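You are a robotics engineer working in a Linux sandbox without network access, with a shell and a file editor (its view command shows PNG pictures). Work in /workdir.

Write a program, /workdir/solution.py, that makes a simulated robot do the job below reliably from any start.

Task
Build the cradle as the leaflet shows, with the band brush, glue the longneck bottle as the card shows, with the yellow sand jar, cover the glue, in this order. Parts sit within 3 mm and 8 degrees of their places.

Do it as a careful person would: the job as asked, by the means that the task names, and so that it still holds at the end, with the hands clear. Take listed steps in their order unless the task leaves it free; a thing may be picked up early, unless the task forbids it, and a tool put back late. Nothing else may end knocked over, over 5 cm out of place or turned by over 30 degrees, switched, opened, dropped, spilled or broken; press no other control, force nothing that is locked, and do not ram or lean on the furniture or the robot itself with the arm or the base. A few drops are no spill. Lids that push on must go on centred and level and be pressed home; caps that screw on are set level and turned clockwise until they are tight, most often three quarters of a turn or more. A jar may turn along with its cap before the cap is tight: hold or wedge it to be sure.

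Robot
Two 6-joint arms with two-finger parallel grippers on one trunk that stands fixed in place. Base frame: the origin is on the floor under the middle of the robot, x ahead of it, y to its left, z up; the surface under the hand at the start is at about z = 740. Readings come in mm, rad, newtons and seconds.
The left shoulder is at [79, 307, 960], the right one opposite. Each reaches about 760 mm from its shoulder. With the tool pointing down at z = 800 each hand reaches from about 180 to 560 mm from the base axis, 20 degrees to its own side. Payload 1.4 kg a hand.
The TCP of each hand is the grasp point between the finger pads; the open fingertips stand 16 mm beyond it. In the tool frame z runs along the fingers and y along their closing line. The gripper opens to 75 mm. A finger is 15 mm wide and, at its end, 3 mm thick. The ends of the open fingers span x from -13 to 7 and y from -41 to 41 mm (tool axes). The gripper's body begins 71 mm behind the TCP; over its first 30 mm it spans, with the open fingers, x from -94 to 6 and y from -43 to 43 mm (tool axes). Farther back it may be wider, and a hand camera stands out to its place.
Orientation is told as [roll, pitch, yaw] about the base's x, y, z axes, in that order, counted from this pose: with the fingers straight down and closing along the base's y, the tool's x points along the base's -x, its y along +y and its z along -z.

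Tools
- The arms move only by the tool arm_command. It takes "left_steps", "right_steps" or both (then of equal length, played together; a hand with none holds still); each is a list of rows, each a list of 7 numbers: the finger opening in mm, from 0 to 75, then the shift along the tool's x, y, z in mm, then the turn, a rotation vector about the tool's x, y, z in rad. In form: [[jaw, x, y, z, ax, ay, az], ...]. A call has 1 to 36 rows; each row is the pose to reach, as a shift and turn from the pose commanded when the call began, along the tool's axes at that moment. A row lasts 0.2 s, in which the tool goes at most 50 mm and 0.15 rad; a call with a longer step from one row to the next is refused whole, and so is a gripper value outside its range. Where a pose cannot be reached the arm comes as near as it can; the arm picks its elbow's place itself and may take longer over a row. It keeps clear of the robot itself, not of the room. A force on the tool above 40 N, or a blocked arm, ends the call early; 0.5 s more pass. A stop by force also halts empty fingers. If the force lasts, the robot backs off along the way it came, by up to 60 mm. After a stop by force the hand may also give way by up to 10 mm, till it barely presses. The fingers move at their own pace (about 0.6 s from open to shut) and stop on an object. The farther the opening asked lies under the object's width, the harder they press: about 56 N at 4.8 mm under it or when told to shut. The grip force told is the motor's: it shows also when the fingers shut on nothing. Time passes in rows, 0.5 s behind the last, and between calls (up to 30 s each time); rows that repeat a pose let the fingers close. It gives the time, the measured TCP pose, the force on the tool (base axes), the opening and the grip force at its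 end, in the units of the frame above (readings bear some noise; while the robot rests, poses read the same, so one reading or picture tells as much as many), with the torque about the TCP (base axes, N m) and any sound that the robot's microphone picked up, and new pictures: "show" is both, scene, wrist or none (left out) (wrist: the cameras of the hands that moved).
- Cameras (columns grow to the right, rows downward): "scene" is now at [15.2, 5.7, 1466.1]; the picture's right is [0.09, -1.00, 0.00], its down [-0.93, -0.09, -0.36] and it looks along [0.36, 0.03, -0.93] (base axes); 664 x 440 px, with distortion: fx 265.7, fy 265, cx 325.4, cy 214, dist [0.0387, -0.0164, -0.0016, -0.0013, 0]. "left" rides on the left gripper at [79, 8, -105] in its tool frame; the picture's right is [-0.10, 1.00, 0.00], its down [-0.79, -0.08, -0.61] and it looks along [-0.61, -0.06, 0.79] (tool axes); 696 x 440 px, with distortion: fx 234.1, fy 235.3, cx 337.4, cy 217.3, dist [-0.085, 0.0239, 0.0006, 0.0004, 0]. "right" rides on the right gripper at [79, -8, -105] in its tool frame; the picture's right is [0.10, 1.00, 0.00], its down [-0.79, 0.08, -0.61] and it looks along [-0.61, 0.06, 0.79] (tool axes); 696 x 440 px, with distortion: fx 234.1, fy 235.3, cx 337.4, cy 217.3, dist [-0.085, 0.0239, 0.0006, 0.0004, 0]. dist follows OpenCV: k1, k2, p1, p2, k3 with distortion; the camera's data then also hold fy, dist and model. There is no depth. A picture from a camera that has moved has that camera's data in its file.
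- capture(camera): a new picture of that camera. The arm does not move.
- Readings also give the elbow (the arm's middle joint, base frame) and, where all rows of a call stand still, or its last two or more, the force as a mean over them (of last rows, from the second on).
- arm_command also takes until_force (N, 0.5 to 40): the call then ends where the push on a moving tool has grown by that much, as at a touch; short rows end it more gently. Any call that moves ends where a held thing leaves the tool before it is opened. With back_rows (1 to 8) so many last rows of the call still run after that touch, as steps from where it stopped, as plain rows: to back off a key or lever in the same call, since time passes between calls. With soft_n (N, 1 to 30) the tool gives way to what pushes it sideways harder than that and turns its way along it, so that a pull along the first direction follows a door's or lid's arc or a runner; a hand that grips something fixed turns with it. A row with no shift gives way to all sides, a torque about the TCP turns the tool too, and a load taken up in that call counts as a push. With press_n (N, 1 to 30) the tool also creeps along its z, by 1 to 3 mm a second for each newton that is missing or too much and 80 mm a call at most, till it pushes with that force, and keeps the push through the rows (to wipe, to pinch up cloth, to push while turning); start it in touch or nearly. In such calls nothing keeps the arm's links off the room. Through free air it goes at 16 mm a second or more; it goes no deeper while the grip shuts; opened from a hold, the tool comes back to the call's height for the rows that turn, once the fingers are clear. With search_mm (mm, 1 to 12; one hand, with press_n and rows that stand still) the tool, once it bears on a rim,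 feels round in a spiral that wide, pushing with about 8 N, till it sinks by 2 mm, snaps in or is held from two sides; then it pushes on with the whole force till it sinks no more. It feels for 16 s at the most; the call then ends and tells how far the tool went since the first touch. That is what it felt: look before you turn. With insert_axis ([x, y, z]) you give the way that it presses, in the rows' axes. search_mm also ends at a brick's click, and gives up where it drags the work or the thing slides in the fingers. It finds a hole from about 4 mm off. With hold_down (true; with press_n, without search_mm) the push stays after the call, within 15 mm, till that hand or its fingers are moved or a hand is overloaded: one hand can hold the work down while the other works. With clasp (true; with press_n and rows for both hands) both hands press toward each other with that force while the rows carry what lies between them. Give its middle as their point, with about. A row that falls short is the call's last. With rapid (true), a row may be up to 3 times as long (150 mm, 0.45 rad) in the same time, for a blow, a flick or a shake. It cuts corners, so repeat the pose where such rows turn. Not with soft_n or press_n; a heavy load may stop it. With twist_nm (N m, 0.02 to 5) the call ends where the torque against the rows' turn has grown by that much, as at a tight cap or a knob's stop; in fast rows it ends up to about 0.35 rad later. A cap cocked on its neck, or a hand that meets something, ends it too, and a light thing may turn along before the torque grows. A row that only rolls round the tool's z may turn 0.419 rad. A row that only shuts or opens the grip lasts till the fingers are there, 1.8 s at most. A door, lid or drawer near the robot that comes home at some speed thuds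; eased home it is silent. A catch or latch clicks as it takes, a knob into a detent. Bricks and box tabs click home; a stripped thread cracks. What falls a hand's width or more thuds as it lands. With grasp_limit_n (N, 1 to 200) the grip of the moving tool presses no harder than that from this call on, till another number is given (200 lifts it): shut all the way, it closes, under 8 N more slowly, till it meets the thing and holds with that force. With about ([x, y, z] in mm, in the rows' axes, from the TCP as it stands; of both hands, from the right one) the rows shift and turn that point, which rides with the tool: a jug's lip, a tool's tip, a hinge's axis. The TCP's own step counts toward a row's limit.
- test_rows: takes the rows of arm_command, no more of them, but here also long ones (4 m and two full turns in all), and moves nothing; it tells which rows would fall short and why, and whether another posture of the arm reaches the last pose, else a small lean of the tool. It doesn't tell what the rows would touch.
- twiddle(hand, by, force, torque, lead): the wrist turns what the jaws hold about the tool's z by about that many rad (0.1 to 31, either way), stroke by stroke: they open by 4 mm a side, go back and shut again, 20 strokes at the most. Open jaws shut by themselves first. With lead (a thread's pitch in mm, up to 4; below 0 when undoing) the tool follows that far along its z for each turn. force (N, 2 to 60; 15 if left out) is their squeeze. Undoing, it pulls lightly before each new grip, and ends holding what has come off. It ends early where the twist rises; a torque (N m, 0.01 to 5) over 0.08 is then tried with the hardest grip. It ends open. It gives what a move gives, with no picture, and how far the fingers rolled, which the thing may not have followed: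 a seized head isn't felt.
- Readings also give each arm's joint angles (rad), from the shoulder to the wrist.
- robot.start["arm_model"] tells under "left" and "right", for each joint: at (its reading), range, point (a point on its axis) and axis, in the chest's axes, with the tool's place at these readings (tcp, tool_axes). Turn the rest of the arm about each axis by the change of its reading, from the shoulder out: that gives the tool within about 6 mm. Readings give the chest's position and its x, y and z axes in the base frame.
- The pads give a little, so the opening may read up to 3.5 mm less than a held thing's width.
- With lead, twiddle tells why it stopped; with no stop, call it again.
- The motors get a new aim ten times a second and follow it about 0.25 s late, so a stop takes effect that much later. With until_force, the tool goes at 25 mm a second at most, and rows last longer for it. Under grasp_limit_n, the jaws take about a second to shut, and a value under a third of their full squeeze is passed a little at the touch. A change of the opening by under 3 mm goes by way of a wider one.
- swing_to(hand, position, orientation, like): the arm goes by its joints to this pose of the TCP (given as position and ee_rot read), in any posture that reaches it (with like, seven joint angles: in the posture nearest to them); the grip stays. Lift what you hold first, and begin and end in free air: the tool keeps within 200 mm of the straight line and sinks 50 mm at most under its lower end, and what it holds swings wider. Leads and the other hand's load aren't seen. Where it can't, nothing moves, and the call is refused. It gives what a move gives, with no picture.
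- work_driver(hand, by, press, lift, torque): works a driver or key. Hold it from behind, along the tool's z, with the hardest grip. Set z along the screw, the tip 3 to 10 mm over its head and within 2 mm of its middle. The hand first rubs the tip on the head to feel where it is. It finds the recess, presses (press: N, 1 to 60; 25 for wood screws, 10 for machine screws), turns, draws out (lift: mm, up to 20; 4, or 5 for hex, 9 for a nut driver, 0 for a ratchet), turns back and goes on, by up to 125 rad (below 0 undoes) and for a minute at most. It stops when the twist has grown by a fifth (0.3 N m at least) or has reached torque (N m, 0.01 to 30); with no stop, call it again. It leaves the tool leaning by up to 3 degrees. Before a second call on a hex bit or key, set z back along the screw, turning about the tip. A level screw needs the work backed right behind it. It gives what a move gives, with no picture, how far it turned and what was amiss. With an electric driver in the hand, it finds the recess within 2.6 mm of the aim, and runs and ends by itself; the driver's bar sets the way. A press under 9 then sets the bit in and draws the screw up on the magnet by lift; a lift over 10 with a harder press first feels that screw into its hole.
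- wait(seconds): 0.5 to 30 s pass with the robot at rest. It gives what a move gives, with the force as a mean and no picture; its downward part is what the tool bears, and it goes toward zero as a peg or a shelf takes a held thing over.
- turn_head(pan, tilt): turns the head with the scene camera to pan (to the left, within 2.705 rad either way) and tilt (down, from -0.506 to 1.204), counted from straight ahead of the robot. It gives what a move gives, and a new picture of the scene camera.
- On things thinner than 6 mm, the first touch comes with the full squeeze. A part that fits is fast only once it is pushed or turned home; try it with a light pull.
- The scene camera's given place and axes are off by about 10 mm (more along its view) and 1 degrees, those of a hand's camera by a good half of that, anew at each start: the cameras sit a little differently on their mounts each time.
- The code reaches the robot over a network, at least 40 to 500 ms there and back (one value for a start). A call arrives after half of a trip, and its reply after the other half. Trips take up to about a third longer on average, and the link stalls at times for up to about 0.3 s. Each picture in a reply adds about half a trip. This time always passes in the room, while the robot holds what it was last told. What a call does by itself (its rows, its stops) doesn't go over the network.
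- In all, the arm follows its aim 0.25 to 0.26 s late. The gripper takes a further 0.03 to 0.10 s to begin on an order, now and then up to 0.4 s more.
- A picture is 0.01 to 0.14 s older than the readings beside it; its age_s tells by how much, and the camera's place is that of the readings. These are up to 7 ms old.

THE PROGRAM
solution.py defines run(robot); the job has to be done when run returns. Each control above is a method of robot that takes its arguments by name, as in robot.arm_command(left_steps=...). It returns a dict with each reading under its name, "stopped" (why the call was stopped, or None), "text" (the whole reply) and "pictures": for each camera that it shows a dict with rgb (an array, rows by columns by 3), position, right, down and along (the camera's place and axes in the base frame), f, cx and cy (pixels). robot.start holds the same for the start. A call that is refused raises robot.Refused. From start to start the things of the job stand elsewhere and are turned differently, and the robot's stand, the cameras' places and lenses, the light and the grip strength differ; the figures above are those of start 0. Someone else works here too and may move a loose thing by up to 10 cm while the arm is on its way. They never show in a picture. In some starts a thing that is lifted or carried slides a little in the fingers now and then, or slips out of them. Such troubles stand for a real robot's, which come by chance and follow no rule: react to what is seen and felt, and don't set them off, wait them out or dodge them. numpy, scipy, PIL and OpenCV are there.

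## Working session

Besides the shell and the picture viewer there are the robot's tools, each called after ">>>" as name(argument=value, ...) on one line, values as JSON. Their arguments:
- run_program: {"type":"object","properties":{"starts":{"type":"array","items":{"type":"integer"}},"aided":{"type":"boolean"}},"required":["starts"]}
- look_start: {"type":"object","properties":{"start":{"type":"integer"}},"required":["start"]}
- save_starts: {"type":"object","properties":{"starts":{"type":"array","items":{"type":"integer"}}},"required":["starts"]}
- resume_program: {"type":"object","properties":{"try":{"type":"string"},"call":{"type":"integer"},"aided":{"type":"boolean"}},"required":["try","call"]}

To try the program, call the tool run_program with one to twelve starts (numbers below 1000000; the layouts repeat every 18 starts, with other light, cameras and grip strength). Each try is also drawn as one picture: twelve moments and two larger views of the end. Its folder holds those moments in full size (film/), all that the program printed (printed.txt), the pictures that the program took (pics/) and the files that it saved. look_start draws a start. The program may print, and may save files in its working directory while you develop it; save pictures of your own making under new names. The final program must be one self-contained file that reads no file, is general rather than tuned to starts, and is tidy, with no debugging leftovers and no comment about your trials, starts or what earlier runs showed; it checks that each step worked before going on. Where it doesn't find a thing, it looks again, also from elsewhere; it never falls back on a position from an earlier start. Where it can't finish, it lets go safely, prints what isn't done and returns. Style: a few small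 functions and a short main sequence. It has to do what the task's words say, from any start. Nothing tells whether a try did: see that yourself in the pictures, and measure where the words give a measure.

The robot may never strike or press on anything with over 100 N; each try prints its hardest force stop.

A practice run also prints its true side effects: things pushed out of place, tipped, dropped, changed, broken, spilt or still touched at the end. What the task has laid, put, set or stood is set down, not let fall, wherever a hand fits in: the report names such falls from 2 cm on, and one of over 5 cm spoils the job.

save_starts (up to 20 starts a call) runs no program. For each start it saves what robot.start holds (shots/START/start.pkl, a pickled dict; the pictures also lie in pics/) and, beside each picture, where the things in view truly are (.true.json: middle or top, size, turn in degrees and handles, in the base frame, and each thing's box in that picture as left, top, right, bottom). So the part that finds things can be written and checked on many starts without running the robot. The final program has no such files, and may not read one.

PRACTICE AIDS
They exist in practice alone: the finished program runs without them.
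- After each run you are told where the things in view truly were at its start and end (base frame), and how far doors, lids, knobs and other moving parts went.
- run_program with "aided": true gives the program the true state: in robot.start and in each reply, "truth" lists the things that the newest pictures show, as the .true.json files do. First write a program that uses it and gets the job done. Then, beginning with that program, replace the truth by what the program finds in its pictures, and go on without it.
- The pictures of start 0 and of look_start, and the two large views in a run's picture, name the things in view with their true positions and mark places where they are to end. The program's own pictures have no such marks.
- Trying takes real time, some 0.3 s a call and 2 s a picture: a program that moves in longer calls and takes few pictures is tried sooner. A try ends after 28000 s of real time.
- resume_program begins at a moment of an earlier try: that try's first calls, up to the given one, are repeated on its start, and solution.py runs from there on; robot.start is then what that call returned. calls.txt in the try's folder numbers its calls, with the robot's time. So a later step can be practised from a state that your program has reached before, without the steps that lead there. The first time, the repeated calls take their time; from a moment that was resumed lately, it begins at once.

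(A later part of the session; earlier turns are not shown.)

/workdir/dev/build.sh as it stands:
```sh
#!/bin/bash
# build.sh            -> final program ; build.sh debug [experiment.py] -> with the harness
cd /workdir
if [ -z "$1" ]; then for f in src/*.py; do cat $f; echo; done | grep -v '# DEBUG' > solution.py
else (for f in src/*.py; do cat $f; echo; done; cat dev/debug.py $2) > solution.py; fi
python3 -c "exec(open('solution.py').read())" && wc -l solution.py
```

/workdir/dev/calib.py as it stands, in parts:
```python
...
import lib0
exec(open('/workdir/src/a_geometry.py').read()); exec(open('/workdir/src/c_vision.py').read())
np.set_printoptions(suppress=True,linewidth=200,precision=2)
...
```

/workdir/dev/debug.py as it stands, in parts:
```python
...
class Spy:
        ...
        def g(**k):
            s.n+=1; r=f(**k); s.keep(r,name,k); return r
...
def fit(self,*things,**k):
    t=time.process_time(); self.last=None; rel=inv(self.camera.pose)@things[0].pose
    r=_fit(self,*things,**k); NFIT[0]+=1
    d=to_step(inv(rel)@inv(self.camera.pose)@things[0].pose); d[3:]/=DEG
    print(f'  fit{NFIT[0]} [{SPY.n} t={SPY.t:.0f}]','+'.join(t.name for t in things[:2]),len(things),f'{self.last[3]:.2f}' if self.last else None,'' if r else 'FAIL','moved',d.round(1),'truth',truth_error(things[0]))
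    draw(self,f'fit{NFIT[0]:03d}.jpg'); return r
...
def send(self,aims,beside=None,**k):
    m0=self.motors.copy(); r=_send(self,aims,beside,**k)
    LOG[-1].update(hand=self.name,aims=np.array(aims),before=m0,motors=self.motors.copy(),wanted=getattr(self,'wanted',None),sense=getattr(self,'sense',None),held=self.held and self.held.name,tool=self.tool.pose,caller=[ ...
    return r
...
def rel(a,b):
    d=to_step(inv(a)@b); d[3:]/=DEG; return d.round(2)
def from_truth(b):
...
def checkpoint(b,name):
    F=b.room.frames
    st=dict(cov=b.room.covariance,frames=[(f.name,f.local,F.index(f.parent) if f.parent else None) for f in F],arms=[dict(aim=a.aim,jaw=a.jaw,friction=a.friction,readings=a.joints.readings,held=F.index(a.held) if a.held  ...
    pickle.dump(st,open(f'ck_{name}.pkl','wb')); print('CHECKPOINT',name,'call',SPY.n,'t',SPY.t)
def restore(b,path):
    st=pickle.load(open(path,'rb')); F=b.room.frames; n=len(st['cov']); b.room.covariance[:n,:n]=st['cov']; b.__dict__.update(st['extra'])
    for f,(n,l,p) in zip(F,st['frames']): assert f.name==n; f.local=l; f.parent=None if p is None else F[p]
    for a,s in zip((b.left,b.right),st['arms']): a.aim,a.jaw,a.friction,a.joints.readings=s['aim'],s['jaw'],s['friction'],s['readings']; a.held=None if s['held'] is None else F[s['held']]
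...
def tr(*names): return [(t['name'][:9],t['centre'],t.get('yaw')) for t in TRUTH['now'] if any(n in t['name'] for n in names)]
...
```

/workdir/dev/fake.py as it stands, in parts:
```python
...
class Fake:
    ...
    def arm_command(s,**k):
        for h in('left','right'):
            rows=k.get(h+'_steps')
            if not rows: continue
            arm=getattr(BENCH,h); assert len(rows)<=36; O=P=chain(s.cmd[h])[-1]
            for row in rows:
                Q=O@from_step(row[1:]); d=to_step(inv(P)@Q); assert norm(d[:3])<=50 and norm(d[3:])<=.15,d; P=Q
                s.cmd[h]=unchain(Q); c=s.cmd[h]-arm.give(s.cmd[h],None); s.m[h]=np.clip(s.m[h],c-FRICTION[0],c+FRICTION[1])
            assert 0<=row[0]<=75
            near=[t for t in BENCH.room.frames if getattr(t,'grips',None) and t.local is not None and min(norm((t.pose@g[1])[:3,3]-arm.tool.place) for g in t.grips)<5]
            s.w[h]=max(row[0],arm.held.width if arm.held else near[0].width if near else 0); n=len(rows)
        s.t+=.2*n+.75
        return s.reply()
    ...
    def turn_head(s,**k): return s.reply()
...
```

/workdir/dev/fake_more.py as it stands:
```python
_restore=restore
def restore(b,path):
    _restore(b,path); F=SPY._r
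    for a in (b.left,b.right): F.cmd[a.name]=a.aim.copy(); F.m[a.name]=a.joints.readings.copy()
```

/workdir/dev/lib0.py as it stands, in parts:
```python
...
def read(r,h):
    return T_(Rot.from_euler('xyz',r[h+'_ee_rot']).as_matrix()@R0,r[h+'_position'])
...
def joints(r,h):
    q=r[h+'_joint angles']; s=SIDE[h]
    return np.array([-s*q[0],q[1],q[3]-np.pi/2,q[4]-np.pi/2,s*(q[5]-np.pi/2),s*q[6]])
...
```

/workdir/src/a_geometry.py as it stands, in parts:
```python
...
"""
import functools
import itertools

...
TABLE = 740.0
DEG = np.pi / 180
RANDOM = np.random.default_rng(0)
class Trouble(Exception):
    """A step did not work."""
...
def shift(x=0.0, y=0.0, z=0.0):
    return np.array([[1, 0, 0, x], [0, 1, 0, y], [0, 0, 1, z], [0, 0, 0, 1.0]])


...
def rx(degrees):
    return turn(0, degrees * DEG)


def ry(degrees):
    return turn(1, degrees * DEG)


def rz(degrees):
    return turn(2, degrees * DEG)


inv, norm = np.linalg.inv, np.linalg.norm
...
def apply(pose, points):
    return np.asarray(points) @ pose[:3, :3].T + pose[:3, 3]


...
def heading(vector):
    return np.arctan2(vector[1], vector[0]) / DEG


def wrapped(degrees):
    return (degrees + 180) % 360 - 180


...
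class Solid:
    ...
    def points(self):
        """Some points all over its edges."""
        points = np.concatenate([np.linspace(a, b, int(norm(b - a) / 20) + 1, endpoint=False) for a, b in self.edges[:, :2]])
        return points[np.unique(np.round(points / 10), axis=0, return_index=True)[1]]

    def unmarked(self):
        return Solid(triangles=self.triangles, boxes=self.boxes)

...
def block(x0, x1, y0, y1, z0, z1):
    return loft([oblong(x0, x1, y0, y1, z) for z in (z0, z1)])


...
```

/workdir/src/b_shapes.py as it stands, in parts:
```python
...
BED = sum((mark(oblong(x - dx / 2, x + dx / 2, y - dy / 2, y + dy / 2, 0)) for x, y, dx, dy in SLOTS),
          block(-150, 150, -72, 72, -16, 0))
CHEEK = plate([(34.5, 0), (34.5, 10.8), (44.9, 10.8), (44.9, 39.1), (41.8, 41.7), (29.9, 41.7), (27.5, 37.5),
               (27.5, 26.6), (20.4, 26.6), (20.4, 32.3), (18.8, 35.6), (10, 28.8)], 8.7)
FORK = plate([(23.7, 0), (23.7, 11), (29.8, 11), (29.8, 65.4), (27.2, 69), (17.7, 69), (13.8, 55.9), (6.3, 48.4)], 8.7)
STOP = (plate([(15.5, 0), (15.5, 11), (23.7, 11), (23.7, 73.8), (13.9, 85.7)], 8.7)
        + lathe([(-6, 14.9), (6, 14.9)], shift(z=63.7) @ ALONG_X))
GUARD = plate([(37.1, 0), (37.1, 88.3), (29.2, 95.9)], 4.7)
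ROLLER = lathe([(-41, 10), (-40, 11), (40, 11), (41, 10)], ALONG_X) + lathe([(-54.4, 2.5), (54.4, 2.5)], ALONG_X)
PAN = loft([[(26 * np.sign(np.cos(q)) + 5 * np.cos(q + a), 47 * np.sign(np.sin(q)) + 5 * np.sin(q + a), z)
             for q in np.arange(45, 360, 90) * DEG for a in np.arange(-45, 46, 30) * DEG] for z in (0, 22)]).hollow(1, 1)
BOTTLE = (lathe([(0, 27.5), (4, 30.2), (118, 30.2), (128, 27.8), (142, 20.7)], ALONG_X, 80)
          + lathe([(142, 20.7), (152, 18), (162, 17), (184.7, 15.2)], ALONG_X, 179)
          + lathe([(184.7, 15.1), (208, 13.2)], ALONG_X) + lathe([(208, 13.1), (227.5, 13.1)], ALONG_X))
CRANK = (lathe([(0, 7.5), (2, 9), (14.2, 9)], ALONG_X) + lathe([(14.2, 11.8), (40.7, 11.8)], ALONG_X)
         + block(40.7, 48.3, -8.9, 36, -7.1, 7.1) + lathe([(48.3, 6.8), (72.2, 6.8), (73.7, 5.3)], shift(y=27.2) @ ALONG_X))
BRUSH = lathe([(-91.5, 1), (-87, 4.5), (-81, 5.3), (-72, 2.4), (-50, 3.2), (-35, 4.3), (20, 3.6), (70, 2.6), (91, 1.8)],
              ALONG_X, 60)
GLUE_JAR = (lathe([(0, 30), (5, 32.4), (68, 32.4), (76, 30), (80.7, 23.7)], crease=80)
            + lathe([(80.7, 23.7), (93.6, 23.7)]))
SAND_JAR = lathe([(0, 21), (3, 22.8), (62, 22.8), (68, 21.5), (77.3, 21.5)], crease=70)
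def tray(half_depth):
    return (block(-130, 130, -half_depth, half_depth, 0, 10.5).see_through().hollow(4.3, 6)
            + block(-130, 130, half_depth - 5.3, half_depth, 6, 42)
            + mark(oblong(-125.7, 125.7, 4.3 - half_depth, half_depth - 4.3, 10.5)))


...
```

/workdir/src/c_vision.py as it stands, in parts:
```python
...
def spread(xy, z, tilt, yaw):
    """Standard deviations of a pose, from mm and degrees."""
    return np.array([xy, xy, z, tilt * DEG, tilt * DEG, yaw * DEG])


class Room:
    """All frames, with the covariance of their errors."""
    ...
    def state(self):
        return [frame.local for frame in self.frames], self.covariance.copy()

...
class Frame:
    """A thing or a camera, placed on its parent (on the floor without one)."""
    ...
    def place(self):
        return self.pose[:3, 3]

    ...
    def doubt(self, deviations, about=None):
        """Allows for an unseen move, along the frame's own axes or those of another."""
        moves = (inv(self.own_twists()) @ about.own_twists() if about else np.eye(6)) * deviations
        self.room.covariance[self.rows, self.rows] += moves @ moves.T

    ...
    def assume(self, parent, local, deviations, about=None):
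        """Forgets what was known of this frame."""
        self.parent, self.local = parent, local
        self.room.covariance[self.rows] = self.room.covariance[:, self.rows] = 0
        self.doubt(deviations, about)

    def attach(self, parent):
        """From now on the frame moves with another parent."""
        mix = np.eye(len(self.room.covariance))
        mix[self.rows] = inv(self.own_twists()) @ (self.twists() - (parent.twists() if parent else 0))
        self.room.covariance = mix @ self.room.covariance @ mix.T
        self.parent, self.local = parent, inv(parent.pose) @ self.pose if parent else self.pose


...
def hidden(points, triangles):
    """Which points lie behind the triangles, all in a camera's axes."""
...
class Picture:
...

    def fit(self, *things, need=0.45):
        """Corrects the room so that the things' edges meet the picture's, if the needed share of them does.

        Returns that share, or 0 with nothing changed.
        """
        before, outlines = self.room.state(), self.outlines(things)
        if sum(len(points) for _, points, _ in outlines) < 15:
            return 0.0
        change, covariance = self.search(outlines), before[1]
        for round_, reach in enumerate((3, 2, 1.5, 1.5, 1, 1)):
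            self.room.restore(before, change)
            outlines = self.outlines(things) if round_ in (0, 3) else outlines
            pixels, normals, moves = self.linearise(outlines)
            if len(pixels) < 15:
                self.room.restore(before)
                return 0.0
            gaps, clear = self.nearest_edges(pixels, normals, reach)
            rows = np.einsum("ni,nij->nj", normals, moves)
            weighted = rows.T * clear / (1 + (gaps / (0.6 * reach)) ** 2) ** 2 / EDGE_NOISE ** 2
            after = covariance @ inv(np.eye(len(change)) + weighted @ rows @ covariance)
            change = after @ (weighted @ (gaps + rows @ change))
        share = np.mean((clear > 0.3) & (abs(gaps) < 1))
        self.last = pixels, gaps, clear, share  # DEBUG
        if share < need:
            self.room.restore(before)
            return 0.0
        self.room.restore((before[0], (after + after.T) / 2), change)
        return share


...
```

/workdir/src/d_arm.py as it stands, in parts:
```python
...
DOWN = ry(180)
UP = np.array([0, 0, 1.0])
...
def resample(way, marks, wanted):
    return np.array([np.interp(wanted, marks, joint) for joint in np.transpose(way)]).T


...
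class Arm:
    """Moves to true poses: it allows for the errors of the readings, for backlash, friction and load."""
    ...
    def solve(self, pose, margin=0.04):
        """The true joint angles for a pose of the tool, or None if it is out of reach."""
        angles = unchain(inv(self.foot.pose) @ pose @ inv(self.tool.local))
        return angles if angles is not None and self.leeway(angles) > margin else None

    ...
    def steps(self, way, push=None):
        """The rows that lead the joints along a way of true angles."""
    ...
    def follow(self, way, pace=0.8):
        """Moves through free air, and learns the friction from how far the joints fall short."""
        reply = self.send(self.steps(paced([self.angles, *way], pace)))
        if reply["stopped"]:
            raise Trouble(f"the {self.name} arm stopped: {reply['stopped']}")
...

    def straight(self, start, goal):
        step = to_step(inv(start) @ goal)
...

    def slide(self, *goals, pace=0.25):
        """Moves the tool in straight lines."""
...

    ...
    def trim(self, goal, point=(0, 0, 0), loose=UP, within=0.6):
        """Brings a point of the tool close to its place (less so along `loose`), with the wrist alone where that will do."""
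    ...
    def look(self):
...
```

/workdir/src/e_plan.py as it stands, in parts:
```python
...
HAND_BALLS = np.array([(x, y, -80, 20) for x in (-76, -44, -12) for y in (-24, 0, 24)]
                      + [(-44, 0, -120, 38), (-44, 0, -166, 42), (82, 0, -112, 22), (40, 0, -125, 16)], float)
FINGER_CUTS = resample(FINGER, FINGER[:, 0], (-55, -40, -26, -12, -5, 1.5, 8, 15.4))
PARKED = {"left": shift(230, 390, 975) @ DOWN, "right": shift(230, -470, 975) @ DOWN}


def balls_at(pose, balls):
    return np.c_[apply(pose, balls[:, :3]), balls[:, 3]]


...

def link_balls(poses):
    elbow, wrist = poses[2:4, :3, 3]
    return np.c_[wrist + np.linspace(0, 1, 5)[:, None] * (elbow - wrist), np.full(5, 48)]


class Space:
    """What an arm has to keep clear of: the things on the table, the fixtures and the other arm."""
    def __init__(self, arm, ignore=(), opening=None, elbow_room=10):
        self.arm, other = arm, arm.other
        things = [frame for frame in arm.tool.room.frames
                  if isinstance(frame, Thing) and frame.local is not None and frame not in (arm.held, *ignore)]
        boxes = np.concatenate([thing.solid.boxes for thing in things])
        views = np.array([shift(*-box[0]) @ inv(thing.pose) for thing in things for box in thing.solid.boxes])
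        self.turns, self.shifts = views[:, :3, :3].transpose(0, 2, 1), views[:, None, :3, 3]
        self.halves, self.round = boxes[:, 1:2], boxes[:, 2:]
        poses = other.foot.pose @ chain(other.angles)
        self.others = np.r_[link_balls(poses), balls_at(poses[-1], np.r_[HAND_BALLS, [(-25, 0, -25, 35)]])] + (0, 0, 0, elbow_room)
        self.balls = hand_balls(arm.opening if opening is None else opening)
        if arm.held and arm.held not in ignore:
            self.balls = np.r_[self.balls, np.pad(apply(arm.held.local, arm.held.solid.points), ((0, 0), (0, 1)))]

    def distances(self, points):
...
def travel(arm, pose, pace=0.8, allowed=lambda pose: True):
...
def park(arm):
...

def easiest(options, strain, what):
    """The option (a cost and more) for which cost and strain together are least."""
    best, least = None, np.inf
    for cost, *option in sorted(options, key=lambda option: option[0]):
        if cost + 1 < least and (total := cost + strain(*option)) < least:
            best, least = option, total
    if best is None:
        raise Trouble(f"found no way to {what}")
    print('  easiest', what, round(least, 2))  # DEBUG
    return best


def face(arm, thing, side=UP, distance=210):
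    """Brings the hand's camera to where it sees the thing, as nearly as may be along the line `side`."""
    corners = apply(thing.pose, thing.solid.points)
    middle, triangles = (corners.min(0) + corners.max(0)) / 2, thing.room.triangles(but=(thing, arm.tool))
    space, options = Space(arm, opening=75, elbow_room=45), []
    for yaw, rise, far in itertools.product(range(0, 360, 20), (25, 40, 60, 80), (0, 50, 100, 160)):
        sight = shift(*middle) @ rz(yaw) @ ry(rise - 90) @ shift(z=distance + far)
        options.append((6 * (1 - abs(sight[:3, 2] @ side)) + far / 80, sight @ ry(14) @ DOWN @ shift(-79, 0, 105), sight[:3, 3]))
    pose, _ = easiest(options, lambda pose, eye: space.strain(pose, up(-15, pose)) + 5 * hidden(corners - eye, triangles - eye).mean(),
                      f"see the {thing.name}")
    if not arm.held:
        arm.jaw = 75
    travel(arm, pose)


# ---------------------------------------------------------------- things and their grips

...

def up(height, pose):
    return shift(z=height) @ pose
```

View /workdir/tmp/v.png

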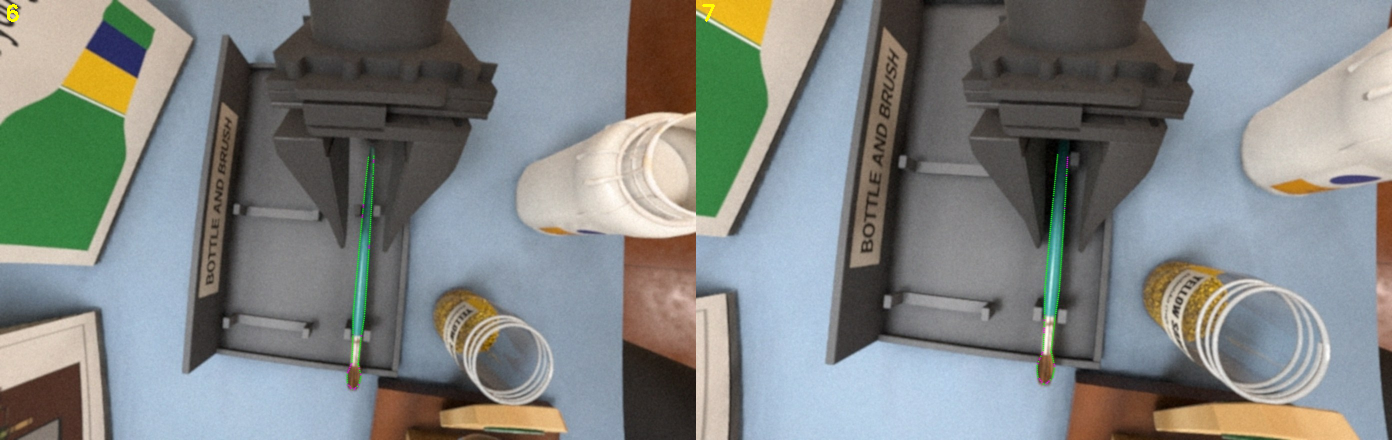

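```bash
cd /workdir && python3 - <<'E'
p='src/a_geometry.py'; s=open(p).read()
s=s.replace("import functools\n","import collections\nimport functools\n")
open(p,'w').write(s)

p='src/e_plan.py'; s=open(p).read()
s=s.replace('''def link_balls(poses):''','''def finger_boxes(opening):
    return np.concatenate([block(back, front, -opening / 2 - outer, opening / 2 + outer, z, z_next).boxes
                           for (z, back, front, _, outer), z_next in zip(FINGER_CUTS, FINGER_CUTS[1:, 0])])


def link_balls(poses):''')
s=s.replace('''        boxes = np.concatenate([thing.solid.boxes for thing in things])
        views = np.array([shift(*-box[0]) @ inv(thing.pose) for thing in things for box in thing.solid.boxes])
''','''        bodies = [(thing.solid.boxes, inv(thing.pose)) for thing in things] + [(finger_boxes(other.opening), inv(other.tool.pose))]
        boxes = np.concatenate([boxes for boxes, _ in bodies])
        views = np.array([shift(*-box[0]) @ view for boxes, view in bodies for box in boxes])
''')
s=s.replace("balls_at(poses[-1], np.r_[HAND_BALLS, [(-25, 0, -25, 35)]])]","balls_at(poses[-1], HAND_BALLS)]")
old=s[s.index("def easiest("):s.index("def face(")]
s=s.replace(old,'''def cheapest(options, strain):
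    """Of the options, each a cost and a choice, the least sum of cost and strain and its choice."""
    least, best = np.inf, None
    for cost, choice in sorted(options, key=lambda option: option[0]):
        if cost + 1 < least and (total := cost + strain(choice)) < least:
            least, best = total, choice
    return least, best


def easiest(options, strain, what):
    least, best = cheapest(options, strain)
    if best is None:
        raise Trouble(f"found no way to {what}")
    print('  easiest', what, round(least, 2))  # DEBUG
    return best


''')
s=s.replace("+ far / 80, sight @ ry(14) @ DOWN @ shift(-79, 0, 105), sight[:3, 3]))","+ far / 80, sight @ ry(14) @ DOWN @ shift(*-EYE)))")
s=s.replace('''    pose, _ = easiest(options, lambda pose, eye: space.strain(pose, up(-15, pose)) + 5 * hidden(corners - eye, triangles - eye).mean(),
                      f"see the {thing.name}")
''','''
    def strain(pose):
        cost, eye = space.strain(pose, up(-15, pose)), apply(pose, EYE)
        return cost + (cost < np.inf and 5 * hidden(corners - eye, triangles - eye).mean())

    pose = easiest(options, strain, f"see the {thing.name}")
''')
s=s.replace("PARKED =","EYE = np.array([79, 0, -105.0])\nPARKED =")
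s=s[:s.index("# ---------------------------------------------------------------- things and their grips")]
s=s.replace("def balls_at(",'''def up(height, pose):
    return shift(z=height) @ pose


def balls_at(''',1)
open(p,'w').write(s.rstrip()+"\n\n")
E
cat > src/f_bench.py <<'E'
# ---------------------------------------------------------------- things and their grips

Grip = collections.namedtuple("Grip", "cost pose width opening")
ALONG, ACROSS, ALL_ROUND = (0, 180), (90, -90), range(0, 360, 10)
EITHER_WAY = [np.eye(4), rz(180)]
ROLLED = [rx(roll) for roll in ALL_ROUND]


def grips(place, width, yaws, pitches=range(-40, 41, 10), rolls=(0,), backs=(0,), play=16, cost=0):
    """Grips down the z axis of a place: rolled about a round thing's axis, pitched about the closing line, drawn back."""
    return [Grip(cost + (pitch / 35) ** 2 + (back - backs[0]) / 2, place @ rx(roll) @ rz(yaw) @ ry(pitch) @ shift(z=back) @ DOWN,
                 width, min(75, width + play)) for roll, yaw, pitch, back in itertools.product(rolls, yaws, pitches, backs)]


def edge_grips(place, width, yaws, back):
    """Grips across a plate that lies on either face."""
    return [grip for side in (90, -90) for grip in grips(place @ ry(side), width, yaws, (-10, 0, 10), backs=(back, back + 2))]


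class Thing(Frame):
    """A thing of the job.  It looks the same in all its `twins` poses; `spare` grips only serve to hand it over."""

    def __init__(self, room, name, solid, grips=(), spare=(), twins=EITHER_WAY, weight=0.2, middle=(0, 0, 0)):
        super().__init__(room, name, solid)
        self.grips, self.spare, self.twins, self.weight, self.middle = grips, spare, twins, weight, middle


class Bench:
    """The robot and all things of the job."""

    def __init__(self, robot):
        self.robot, self.room = robot, Room()
        self.arms = self.left, self.right = Arm(robot, self.room, "left", 1), Arm(robot, self.room, "right", -1)
        self.left.other, self.right.other = self.right, self.left
        self.head = Frame(self.room, "head")
        thing, steep = functools.partial(Thing, self.room), range(-30, 31, 15)
        self.fixtures = thing("fixtures", (block(-200, 155, -430, 430, 0, 897) + block(0, 2000, -2000, 2000, 0, TABLE)).unmarked())
        self.fixtures.assume(None, np.eye(4), np.zeros(6))
        self.parts_tray, self.bottle_tray = thing("parts tray", tray(149.5)), thing("bottle tray", tray(80))
        self.bed = thing("bed", BED, grips(shift(-3.5, 0, 8), 30, ACROSS, range(-20, 21, 10), play=8), weight=4, middle=(-4, 0, -8))
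        self.cheeks = [thing("cheek", CHEEK, grips(shift(z=31), 9, ACROSS),
                             edge_grips(shift(0, 32, 21), 41.7, ACROSS, 12) + edge_grips(shift(0, -32, 21), 41.7, ACROSS, 12)) for _ in range(2)]
        self.rollers = [thing("roller", ROLLER, grips(shift(), 22, ALONG, steep, ALL_ROUND, (3, 7, 10)),
                              twins=[way @ roll for way in EITHER_WAY for roll in ROLLED], weight=0.4) for _ in range(2)]
        self.pan = thing("pan", PAN, [grip for way in EITHER_WAY for grip in grips(way @ shift(30.4, 0, 22), 1.5, ACROSS) + grips(way @ shift(0, 51.4, 22), 1.5, ALONG)],
                         grips(rx(180), 62, ACROSS), weight=0.4)
        self.guard = thing("guard", GUARD, grips(shift(z=72), 5, ACROSS), edge_grips(shift(z=30), 74.2, ALONG, 14))
        self.fork = thing("fork", FORK, grips(shift(z=42), 9, ACROSS), edge_grips(shift(z=20), 59.6, ALONG, 12))
        self.stop = thing("end stop", STOP, grips(shift(z=70), 10, ACROSS), edge_grips(shift(z=30), 47.4, ALONG, 12))
        self.bottle = thing("bottle", BOTTLE, grips(shift(90), 60, ALONG, steep, ALL_ROUND), twins=ROLLED, weight=2, middle=(95, 0, 0))
        by_hub = grips(shift(23.5), 23.6, [0], (-15, -30), ALL_ROUND, (6, 9)) + grips(shift(32), 23.6, [180], (10, 0, -15), ALL_ROUND, (6, 9))
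        by_knob = grips(shift(63, 27.2), 13.6, [0], (0, 15, 30), ALL_ROUND, (0, 10))
        self.crank = thing("crank", CRANK, by_hub + by_knob, by_hub + by_knob, ROLLED)
        self.brush = thing("brush", BRUSH, grips(shift(-6), 7.6, [0], [25], ALL_ROUND, (3, 14.5)), twins=ROLLED)
        self.glue_jar = thing("glue jar", GLUE_JAR)
        self.sand_jar = thing("sand jar", SAND_JAR)

E
cat > src/g_handle.py <<'E'
# ---------------------------------------------------------------- handling things

SLIDE = np.array([2.5, 0.3, 5, 1 * DEG, 3 * DEG, 1 * DEG])


def slant(pose):
    """The cost of a pose of the tool whose closing line is not level."""
    return 6 * pose[2, 1] ** 2 + 9 * (pose[2, 2] > -0.2)


def near_things(arm, thing):
    """The thing and those that rest on the same support within sight."""
    support = thing.parent if isinstance(thing.parent, Thing) else thing
    return [thing] + [other for other in thing.room.frames if other is not thing and support in (other, other.parent)
                      and norm(other.place - arm.tool.place) < 260]


def refit(thing, pictures, doubt, about=None):
    """Fits a thing that has most likely stayed where it was, but may have moved by about `doubt`; tells if it was seen."""
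    room = thing.room
    start = best = room.state()
    most = 0
    for moved, order in ((0, 1), (1, 1), (1, -1)):
        room.restore(start)
        thing.doubt(doubt * max(moved, 0.1), about)
        share = np.mean([picture.fit(thing) for picture in pictures[::order]]) - 0.06 * moved
        if share > most:
            most, best = share, room.state()
        if most > 0.75:
            break
    room.restore(best)
    return most > 0


def placing(arm, thing, seats, lift):
    """A function that tells for a grip the strain at the handiest of these seats."""
    space = functools.cache(lambda width: Space(arm, [thing], width + 10))

    def strain(grip):
        options = [(slant(pose), pose) for pose in seats @ grip.pose if slant(pose) < 3]
        return cheapest(options, lambda pose: space(grip.width).strain(up(7, pose), up(lift, pose)))[0]
    return strain


def gripping(arm, thing, grips, onward, lift):
    """The options of these grips and their strain, with the strain of what follows."""
    space = functools.cache(lambda opening: Space(arm, [thing] * (thing.solid is BED), opening))
    pose, lying = thing.pose, thing is not arm.other.held

    def strain(grip):
        tool = pose @ grip.pose
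        cost = space(grip.opening).strain(tool, tool @ shift(z=-50), up(lift, tool))
        return cost + (cost < np.inf and onward(grip))
    return [(grip.cost + cost, grip) for grip in grips if (cost := lying * slant(pose @ grip.pose)) < 3], strain


def grasp(arm, thing, grips, onward=lambda grip: 0, lift=0):
    """Shuts the fingers on a thing, looking at it on the way."""
    def choose():
        return easiest(*gripping(arm, thing, grips, onward, lift), f"grip the {thing.name}")

    grip, arm.jaw = choose(), 75
    views = [(-rise / 5, up(rise, thing.pose @ grip.pose @ shift(z=-50))) for rise in (0, 20, 40)]
    travel(arm, easiest(views, Space(arm, opening=75).strain, f"come near the {thing.name}"))
    picture = arm.look()
    picture.fit(*near_things(arm, thing))
    if not refit(thing, [picture], spread(4, 2, 2, 4)):
        raise Trouble(f"the {thing.name} is not where it was")
    grip = choose()
    arm.jaw = grip.opening
    travel(arm, thing.pose @ grip.pose @ shift(z=-45))
    if not arm.look().fit(thing):
        raise Trouble(f"the {thing.name} is not where it was")
    arm.slide(thing.pose @ grip.pose @ shift(z=-35), thing.pose @ grip.pose, pace=0.15)
    arm.look().fit(thing)
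    arm.trim(thing.pose @ grip.pose, loose=arm.tool.pose[:3, 2], within=0.9)
    arm.grip(0, grasp_limit_n=50)
    if abs(arm.opening - grip.width + 1) > 4:
        raise Trouble(f"missed the {thing.name}")


def take(arm, thing):
    thing.attach(arm.tool)
    thing.doubt(spread(1, 1, 1, 1.5), arm.tool)
    arm.held = thing


def pick(arm, thing, grips, onward, lift):
    grasp(arm, thing, grips, onward, lift)
    take(arm, thing)
    arm.slide(up(lift, arm.tool.pose))


def let_go(arm, back=45):
    """Stops pushing, opens the fingers and draws them back."""
    arm.follow([arm.angles])
    arm.held, arm.jaw = None, min(75, arm.opening + 13)
    arm.send(arm.steps([arm.angles] * 4))
    arm.slide(arm.tool.pose @ shift(z=-back), pace=0.3)


def release(arm, support):
    arm.held.attach(support)
    arm.held.doubt(spread(1.5, 3, 2, 1.5))
    let_go(arm)


def hand_over(giver, onward):
    """Passes the held thing to the other hand in the air."""
    thing, taker, readings, space = giver.held, giver.other, giver.joints.readings, Space(giver)
    costs = {id(grip): onward(grip) for grip in thing.grips}
    useful = [grip._replace(cost=grip.cost + costs[id(grip)]) for grip in thing.grips if costs[id(grip)] < np.inf]

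    def strain(pose):
        cost = space.strain(pose, pose @ shift(z=-60))
        if cost < np.inf:
            giver.joints.readings = giver.solve(pose) - giver.joints.local
            cost += cheapest(*gripping(taker, thing, useful, lambda grip: 0, 0))[0]
            giver.joints.readings = readings
        return cost

    offers = [(0, shift(410, 0, 980) @ rz(-giver.side * way) @ ry(-lean) @ rz(spin) @ DOWN)
              for way in (50, 90) for lean in (50, 80) for spin in range(-135, 136, 45)]
    travel(giver, easiest(offers, strain, f"hand the {thing.name} over"))
    thing.doubt(SLIDE / 2, giver.tool)
    grasp(taker, thing, useful)
    take(taker, thing)
    let_go(giver, 55)
    park(giver)


def fetch(thing, seats, *arms, lift=35):
    """Gets the thing into one of these hands, held so that it can go to one of the seats; returns that arm."""
    for arm in arms:
        if arm.held is thing:
            return arm
    onward = {arm: placing(arm, thing, np.array(seats), lift) for arm in arms}
    plans = [(0, (arm, thing.grips, onward[arm])) for arm in arms] + [(15, (arm.other, thing.spare, lambda grip: 0)) for arm in arms]
    if arms[0].other.held is thing:
        arm, grips = arms[0].other, thing.spare
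    else:
        arm, grips, then = easiest(plans, lambda plan: cheapest(*gripping(plan[0], thing, *plan[1:], lift))[0], f"pick the {thing.name} up")
        pick(arm, thing, grips, then, lift)
    if grips is thing.grips:
        return arm
    hand_over(arm, onward[arm.other])
    return arm.other


def measure(arm, support):
    """Finds where the held thing is against its support, from both hands' cameras."""
    pictures = [arm.look(), arm.other.look()]
    if not refit(support, pictures, spread(3, 0.1, 0.1, 1)):
        raise Trouble(f"the {support.name} is not where it was")
    if not refit(arm.held, pictures, SLIDE, arm.tool):
        raise Trouble(f"the {arm.held.name} is not seen in the hand")


def bring(arm, support, seats, hover):
    """Carries the held thing near the handiest of its seats, with the other hand watching; returns that seat."""
    thing, grip = arm.held, inv(arm.held.local)
    space, base = Space(arm, [thing], arm.opening + 10), support.pose
    seat = easiest([(slant(base @ seat @ grip), seat) for seat in seats],
                   lambda seat: space.strain(base @ hover @ seat @ grip, up(7, base @ seat @ grip)), f"bring the {thing.name}")
    travel(arm, base @ hover @ seat @ grip)
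    face(arm.other, thing, arm.tool.pose[:3, 1])
    return seat

E
cat > src/i_build.py <<'E'
# ---------------------------------------------------------------- building the cradle

BOTTLE_SEAT = shift(-129.3, 0, 53)
CRANK_SEAT = shift(213.3)


def bed_way(arm, goal):
    """Poses of the held bed from where it is to the goal, as low over the table as the other things allow."""
    bed, space = arm.held, Space(arm)
    start, rim = np.r_[bed.place[:2], heading(bed.pose[:, 0])], BED.points[BED.points[:, 2] < -1]
    turns = wrapped(heading(goal[:, 0]) - start[2])
    for attempt in range(900):
        lift = (4, 20, 36)[attempt // 300]
        corners = np.linspace(start, np.r_[goal[:2, 3], start[2] + turns - attempt % 2 * np.copysign(360, turns)], 5)
        corners[1:-1] += (RANDOM.normal(size=3) + 0.5 * RANDOM.normal(size=(3, 3))) * (40, 20, 15) * min(1, attempt % 300 / 40)
        poses = [shift(x, y, TABLE + 16 + lift) @ rz(yaw) for x, y, yaw in resample(corners, range(5), np.linspace(0, 4, 41))]
        if all(arm.solve(pose @ inv(bed.local)) is not None and space.distances(apply(pose, rim)).min() > min(lift - 1, 8)
               for pose in poses[2:]):
            print('   bed way', attempt)  # DEBUG
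            return poses
    raise Trouble("no room to turn the bed")


def set_bed(bench, goal):
    bed = bench.bed
    arm = fetch(bed, [goal], *bench.arms, lift=4)
    arm.slide(*[pose @ inv(bed.local) for pose in bed_way(arm, goal)], pace=0.5)
    arm.press(goal @ inv(bed.local), (0, 0, 0), -4 * UP)
    release(arm, None)
    bed.assume(None, shift(*bed.place[:2], TABLE + 16) @ rz(heading(bed.pose[:, 0])), spread(4, 0.05, 0.02, 2))
    if not arm.look().fit(bed):
        raise Trouble("the bed is not where it was set down")


def sink(arm, bed, seat, half):
    """Sets the held part's foot, of this half size, into its slot: one corner first, then along to the slot's end, then down."""
    thing = arm.held
    camera, grip = apply(inv(thing.pose), [arm.camera.place, arm.tool.place])
    way = np.sign(np.where(abs(grip) > 25, -grip, camera) * half)
    corner, axes = way * half, (bed.pose @ seat)[:3, :3]
    slopes = way * 5 / (2 * np.array(half) - 5) / DEG
    tilt = shift(*corner) @ rx(-slopes[1]) @ ry(slopes[0]) @ shift(*-corner)

    def goal(height, inset=0, tilt=tilt):
        return bed.pose @ seat @ shift(*(height * UP - inset * way)) @ tilt @ inv(thing.local)

    def press(pose, force, point, height):
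        for shake in (None, 4 * axes[:, 0]):
            arm.press(pose, apply(thing.local, (0, 0, 0)), axes @ force, shake)
            print('   press', height, apply(inv(bed.pose @ seat) @ thing.pose, point) - point, rel(bed.pose @ seat, thing.pose))  # DEBUG
            if apply(inv(bed.pose @ seat) @ thing.pose, point)[2] < height:
                break

    arm.slide(goal(17, 5))
    measure(arm, bed)
    arm.trim(goal(14, 5), apply(thing.local, corner))
    print('   trim', rel(goal(14, 5) @ thing.local, thing.pose))  # DEBUG
    press(goal(4, 5), -1.5 * UP, corner, 7)
    press(goal(3, -1), 1.5 * (way - UP), -corner, 8.5)
    press(goal(0, 0, np.eye(4)), 0.5 * way - 2.5 * UP, np.zeros(3), 2)


def lay(arm, support, seat):
    """Lays the held round thing straight down into its bearings."""
    thing = arm.held

    def goal(height):
        return up(height, support.pose @ seat @ inv(thing.local))

    arm.slide(goal(18))
    measure(arm, support)
    arm.trim(goal(14))
    print('   trim', rel(goal(14) @ thing.local, thing.pose))  # DEBUG
    arm.slide(goal(0), pace=0.06)
    arm.press(goal(0), (0, 0, 0), -1.5 * UP)
    print('   down', rel(goal(0) @ thing.local, thing.pose))  # DEBUG


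def sits(thing, seat, within):
    """Whether the thing is this close to its seat, in any of its twin poses."""
    ends = thing.solid.points * ((1, 0, 0) if len(thing.twins) > 2 else 1)
    return norm(apply(thing.pose, ends) - apply(seat, ends), axis=1).mean() < within


def set_part(bench, thing, seat, foot=None):
    """Puts a part into its seat in the bed; `foot` is the half size of what goes into a slot."""
    bed, lift = bench.bed, 55 if thing is bench.bottle else 38
    seats = seat @ thing.twins
    arm = fetch(thing, bed.pose @ seats, *bench.arms, lift=lift)
    seat = bring(arm, bed, seats, shift(z=lift))
    measure(arm, bed)
    sink(arm, bed, seat, foot) if foot else lay(arm, bed, seat)
    if not sits(thing, bed.pose @ seat, 6):
        raise Trouble(f"the {thing.name} did not go home")
    release(arm, bed)
    pictures = [arm.other.look(), arm.look()]
    refit(bed, pictures, spread(3, 0.1, 0.1, 1))
    thing.assume(bed, seat, spread(0.5, 0.3, 1, 0.5))
    if not (refit(thing, pictures, spread(3, 5, 4, 3), bed) and sits(thing, bed.pose @ seat, 3)):
        raise Trouble(f"the {thing.name} does not sit in its place")
    print('   sits', rel(bed.pose @ seat, thing.pose))  # DEBUG


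def press_crank(arm, bottle, seat):
    """Pushes the held crank into the bottle, which the other hand holds against it; tells if it clicked."""
    crank, holder, axis = arm.held, arm.other, bottle.pose[:3, 0]
    tip = crank.local[:3, 3]

    def goal(out):
        return bottle.pose @ shift(out) @ seat @ inv(crank.local)

    arm.slide(goal(17), pace=0.06)
    arm.trim(goal(17), tip, axis, 0.5)
    print('   trim', rel(bottle.pose @ seat, crank.pose))  # DEBUG
    arm.slide(goal(4), pace=0.05)
    print('   in', rel(bottle.pose @ seat, crank.pose), tr('crank', 'longn'))  # DEBUG
    if (inv(bottle.pose @ seat) @ crank.pose)[0, 3] > 10:
        return False
    home, hold = arm.straight(goal(0), goal(0))[-1:] * 3, [holder.angles] * 3
    for force in np.arange(2, 15, 1.5):
        reply = arm.send(arm.steps(home, (tip, -force * axis))[-3:], holder.steps(hold, ((0, 0, 0), force * axis - 3 * UP))[-3:])
        print('   push', force, rel(bottle.pose @ seat, crank.pose), tr('crank', 'longn', 'stop'))  # DEBUG
        if reply.get("heard") in ("snap", "click"):
            break
    arm.send(arm.steps(home)[-3:], holder.steps(hold)[-3:])
    return reply.get("heard") in ("snap", "click")


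def set_crank(bench):
    bed, bottle, crank = bench.bed, bench.bottle, bench.crank
    seats = CRANK_SEAT @ crank.twins
    arm = fetch(crank, bottle.pose @ seats, bench.left)
    seat = bring(arm, bottle, seats, shift(35))
    measure(arm, bed)
    arm.slide(bottle.pose @ shift(24) @ seat @ inv(crank.local))
    measure(arm, bed)
    grasp(arm.other, bottle, grips(shift(95), 60, [0], (-15, -25), ALL_ROUND))
    checkpoint(bench, 'crank')  # DEBUG
    for _ in range(3):
        measure(arm, bottle)
        if press_crank(arm, bottle, seat):
            break
        arm.slide(bottle.pose @ shift(24) @ seat @ inv(crank.local))
    else:
        raise Trouble("the crank did not click")
    release(arm, bottle)
    let_go(arm.other)

E
cat > dev/e5.py <<'E'
def experiment(robot):
    b=Bench(robot); L=b.left; R=b.right; bed=b.bed
    def parks():
        for a in b.arms: a.jaw=75; park(a)
    parks()
    for a in b.arms: a.look().fit(a.tool)
    robot.turn_head(pan=0,tilt=1.1); from_truth(b)
    set_bed(b,shift(395,15,756)@rz(57))
    for th,loc,half in [(b.cheeks[0],shift(-117.6,0,-10),(0,34.5,0)),(b.cheeks[1],shift(-24.6,0,-10),(0,34.5,0)),(b.rollers[1],shift(-71.1,-24,19.7),None),(b.rollers[0],shift(-71.1,24,19.7),None),(b.pan,shift(42.1,0,-10),(31,52,0)),(b.stop,shift(-136.6,0,-10),(0,15.5,0)),(b.fork,shift(89.1,0,-10),(0,23.7,0)),(b.guard,shift(42.1,62.1,-10)@rz(90),(0,37,0)),(b.bottle,BOTTLE_SEAT,None)]:
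        parks(); print('=====',th.name,round(time.process_time())); checkpoint(b,th.name); set_part(b,th,loc,half)
    parks(); checkpoint(b,'laid'); set_crank(b); parks(); checkpoint(b,'built')
E
sed -i 's/def fit(self, \*things, need=0.45)/def fit(self, *things, need=0.35)/' src/c_vision.py
python3 - <<'E'
p='/workdir/dev/fake.py'; s=open(p).read()
a=s.index("            near=[t for"); b=s.index("        s.t+=.2*n")
s=s[:a]+'''            if row[0]>0: s.w[h]=row[0]
            elif 'grasp_limit_n' in k:
                near=sorted((norm(inv(t.pose)[:3]@arm.tool.pose[:,3]-g.pose[:3,3]),g.width) for t in BENCH.room.frames if getattr(t,'grips',None) and t.local is not None and norm(t.place-arm.tool.place)<150 for g in [*t.grips,*t.spare])
                s.w[h]=near[0][1] if near and near[0][0]<6 else 0
            n=len(rows)
'''+s[b:]
open(p,'w').write(s)
p='/workdir/dev/debug.py'; s=open(p).read()
s=s.replace("isinstance(v,(np.ndarray,float,int,tuple))","isinstance(v,(np.ndarray,float,int))")
open(p,'w').write(s)
E
dev/build.sh debug dev/e5.py && time python3 dev/fake.py 1 | grep -v "press\|trim\|CHECK\|push" | cut -c1-150 | tr '\n' '|' | sed 's/=====/\n/g; s/  easiest//g'
```

```text
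1291 solution.py
######## layout 1| pick the bed up 4.73| grip the bed 4.73| come near the bed -6.85| grip the bed 4.73|   bed way 0|
 cheek 1| pick the cheek up 3.26| grip the cheek 3.26| come near the cheek -6.79| grip the cheek 3.26| bring the cheek 1.57| see the cheek 3.9|Traceback (most recent call last):|  File "<string>", line 1275, in run|  File "<string>", line 1290, in experiment|  File "<string>", line 1152, in set_part|Trouble: the cheek did not go home|END calls 43 t 78.70000000000003 cpu 2|
real	0m1.512s
user	0m1.944s
sys	0m0.053s
```

```bash
cd /workdir && cat >> dev/fake_more.py <<'E'
_give=Arm.give
Arm.give=lambda self,angles,push:_give(self,angles,None)
_ac=Fake.arm_command
def ac(s,**k):
    r=_ac(s,**k)
    if k.get('left_steps') and k.get('right_steps') and BENCH.left.held is BENCH.crank: r['heard']='snap'
    return r
Fake.arm_command=ac
E
time python3 dev/fake.py 1 | grep -v "press\|trim\|CHECK\|push\|sits\|come near\|grip the" | cut -c1-150 | tr '\n' '|' | sed 's/=====/\n/g; s/  easiest//g'
```

```text
######## layout 1| pick the bed up 4.73|   bed way 0|
 cheek 1| pick the cheek up 3.26| bring the cheek 1.57| see the cheek 3.79|
 cheek 2| pick the cheek up 3.17| bring the cheek 1.4| see the cheek 3.61|
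 roller 3| pick the roller up 6.15| bring the roller 1.33| see the roller 6.2|   down [-0.01 -0.22 -0.37 -0.01 -0.   -0.06]|
 roller 8| pick the roller up 4.36| bring the roller 1.25| see the roller 8.78|   down [-0.02 -0.36  0.01 -0.03  0.01 -0.06]|
 pan 12| pick the pan up 5.33| bring the pan 2.3| see the pan 4.99|
 end stop 13| pick the end stop up 3.23| bring the end stop 1.07| see the end stop 4.96|
 fork 14| pick the fork up 3.21| bring the fork 1.45| see the fork 4.0|
 guard 15| pick the guard up 2.95| bring the guard 1.08| see the guard 6.67|
 bottle 16| pick the bottle up 4.95| bring the bottle 1.79| see the bottle 3.96|   down [-0.13 -0.17 -0.48  0.03  0.03  0.05]| pick the crank up 19.83| hand the crank over 3.91| bring the crank 1.18| see the crank 5.49|   in [ 4.23  0.82  0.9  -0.15 -0.06  0.05] [('longneck ', [543.0, -253.0, 779.0], 106.0), ('crank cor', [460.0, -443.0, 751.0], 114.0)]|   [302 t=591] arm_command {'heard': 'snap'}|   [303 t=592] arm_command {'heard': 'snap'}|END calls 311 t 608.3000000000001 cpu 27|
real	0m25.038s
user	0m27.311s
sys	0m0.116s
```

```bash
cd /workdir && (for n in 4 6 8 9; do python3 dev/fake.py $n | grep "layout\|Trouble\|Error\|crank up\|over\|END\|bed way" | tr '\n' '|'; echo; done & for n in 11 13 16 17; do python3 dev/fake.py $n | grep "layout\|Trouble\|Error\|crank up\|over\|END\|bed way" | tr '\n' '|'; echo; done; wait)
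```

```text
######## layout 11|Trouble: found no way to pick the bed up|END calls 5 t 7.4 cpu 1|
######## layout 4|   bed way 600|  easiest pick the crank up 22.25|  easiest hand the crank over 5.71|Trouble: found no way to grip the bottle|END calls 287 t 574.6999999999997 cpu 23|
######## layout 13|   bed way 600|  easiest pick the crank up 21.98|  easiest hand the crank over 4.75|END calls 308 t 604.6500000000001 cpu 32|
######## layout 16|Trouble: no room to turn the bed|END calls 13 t 21.6 cpu 4|
######## layout 6|   bed way 0|  easiest pick the crank up 19.89|  easiest hand the crank over 3.91|END calls 307 t 600.8999999999997 cpu 23|
######## layout 8|Trouble: no room to turn the bed|END calls 13 t 20.8 cpu 6|
######## layout 9|Trouble: found no way to pick the bed up|END calls 5 t 7.6000000000000005 cpu 1|
######## layout 17|   bed way 0|  easiest pick the crank up 10.31|END calls 300 t 601.65 cpu 18|
```

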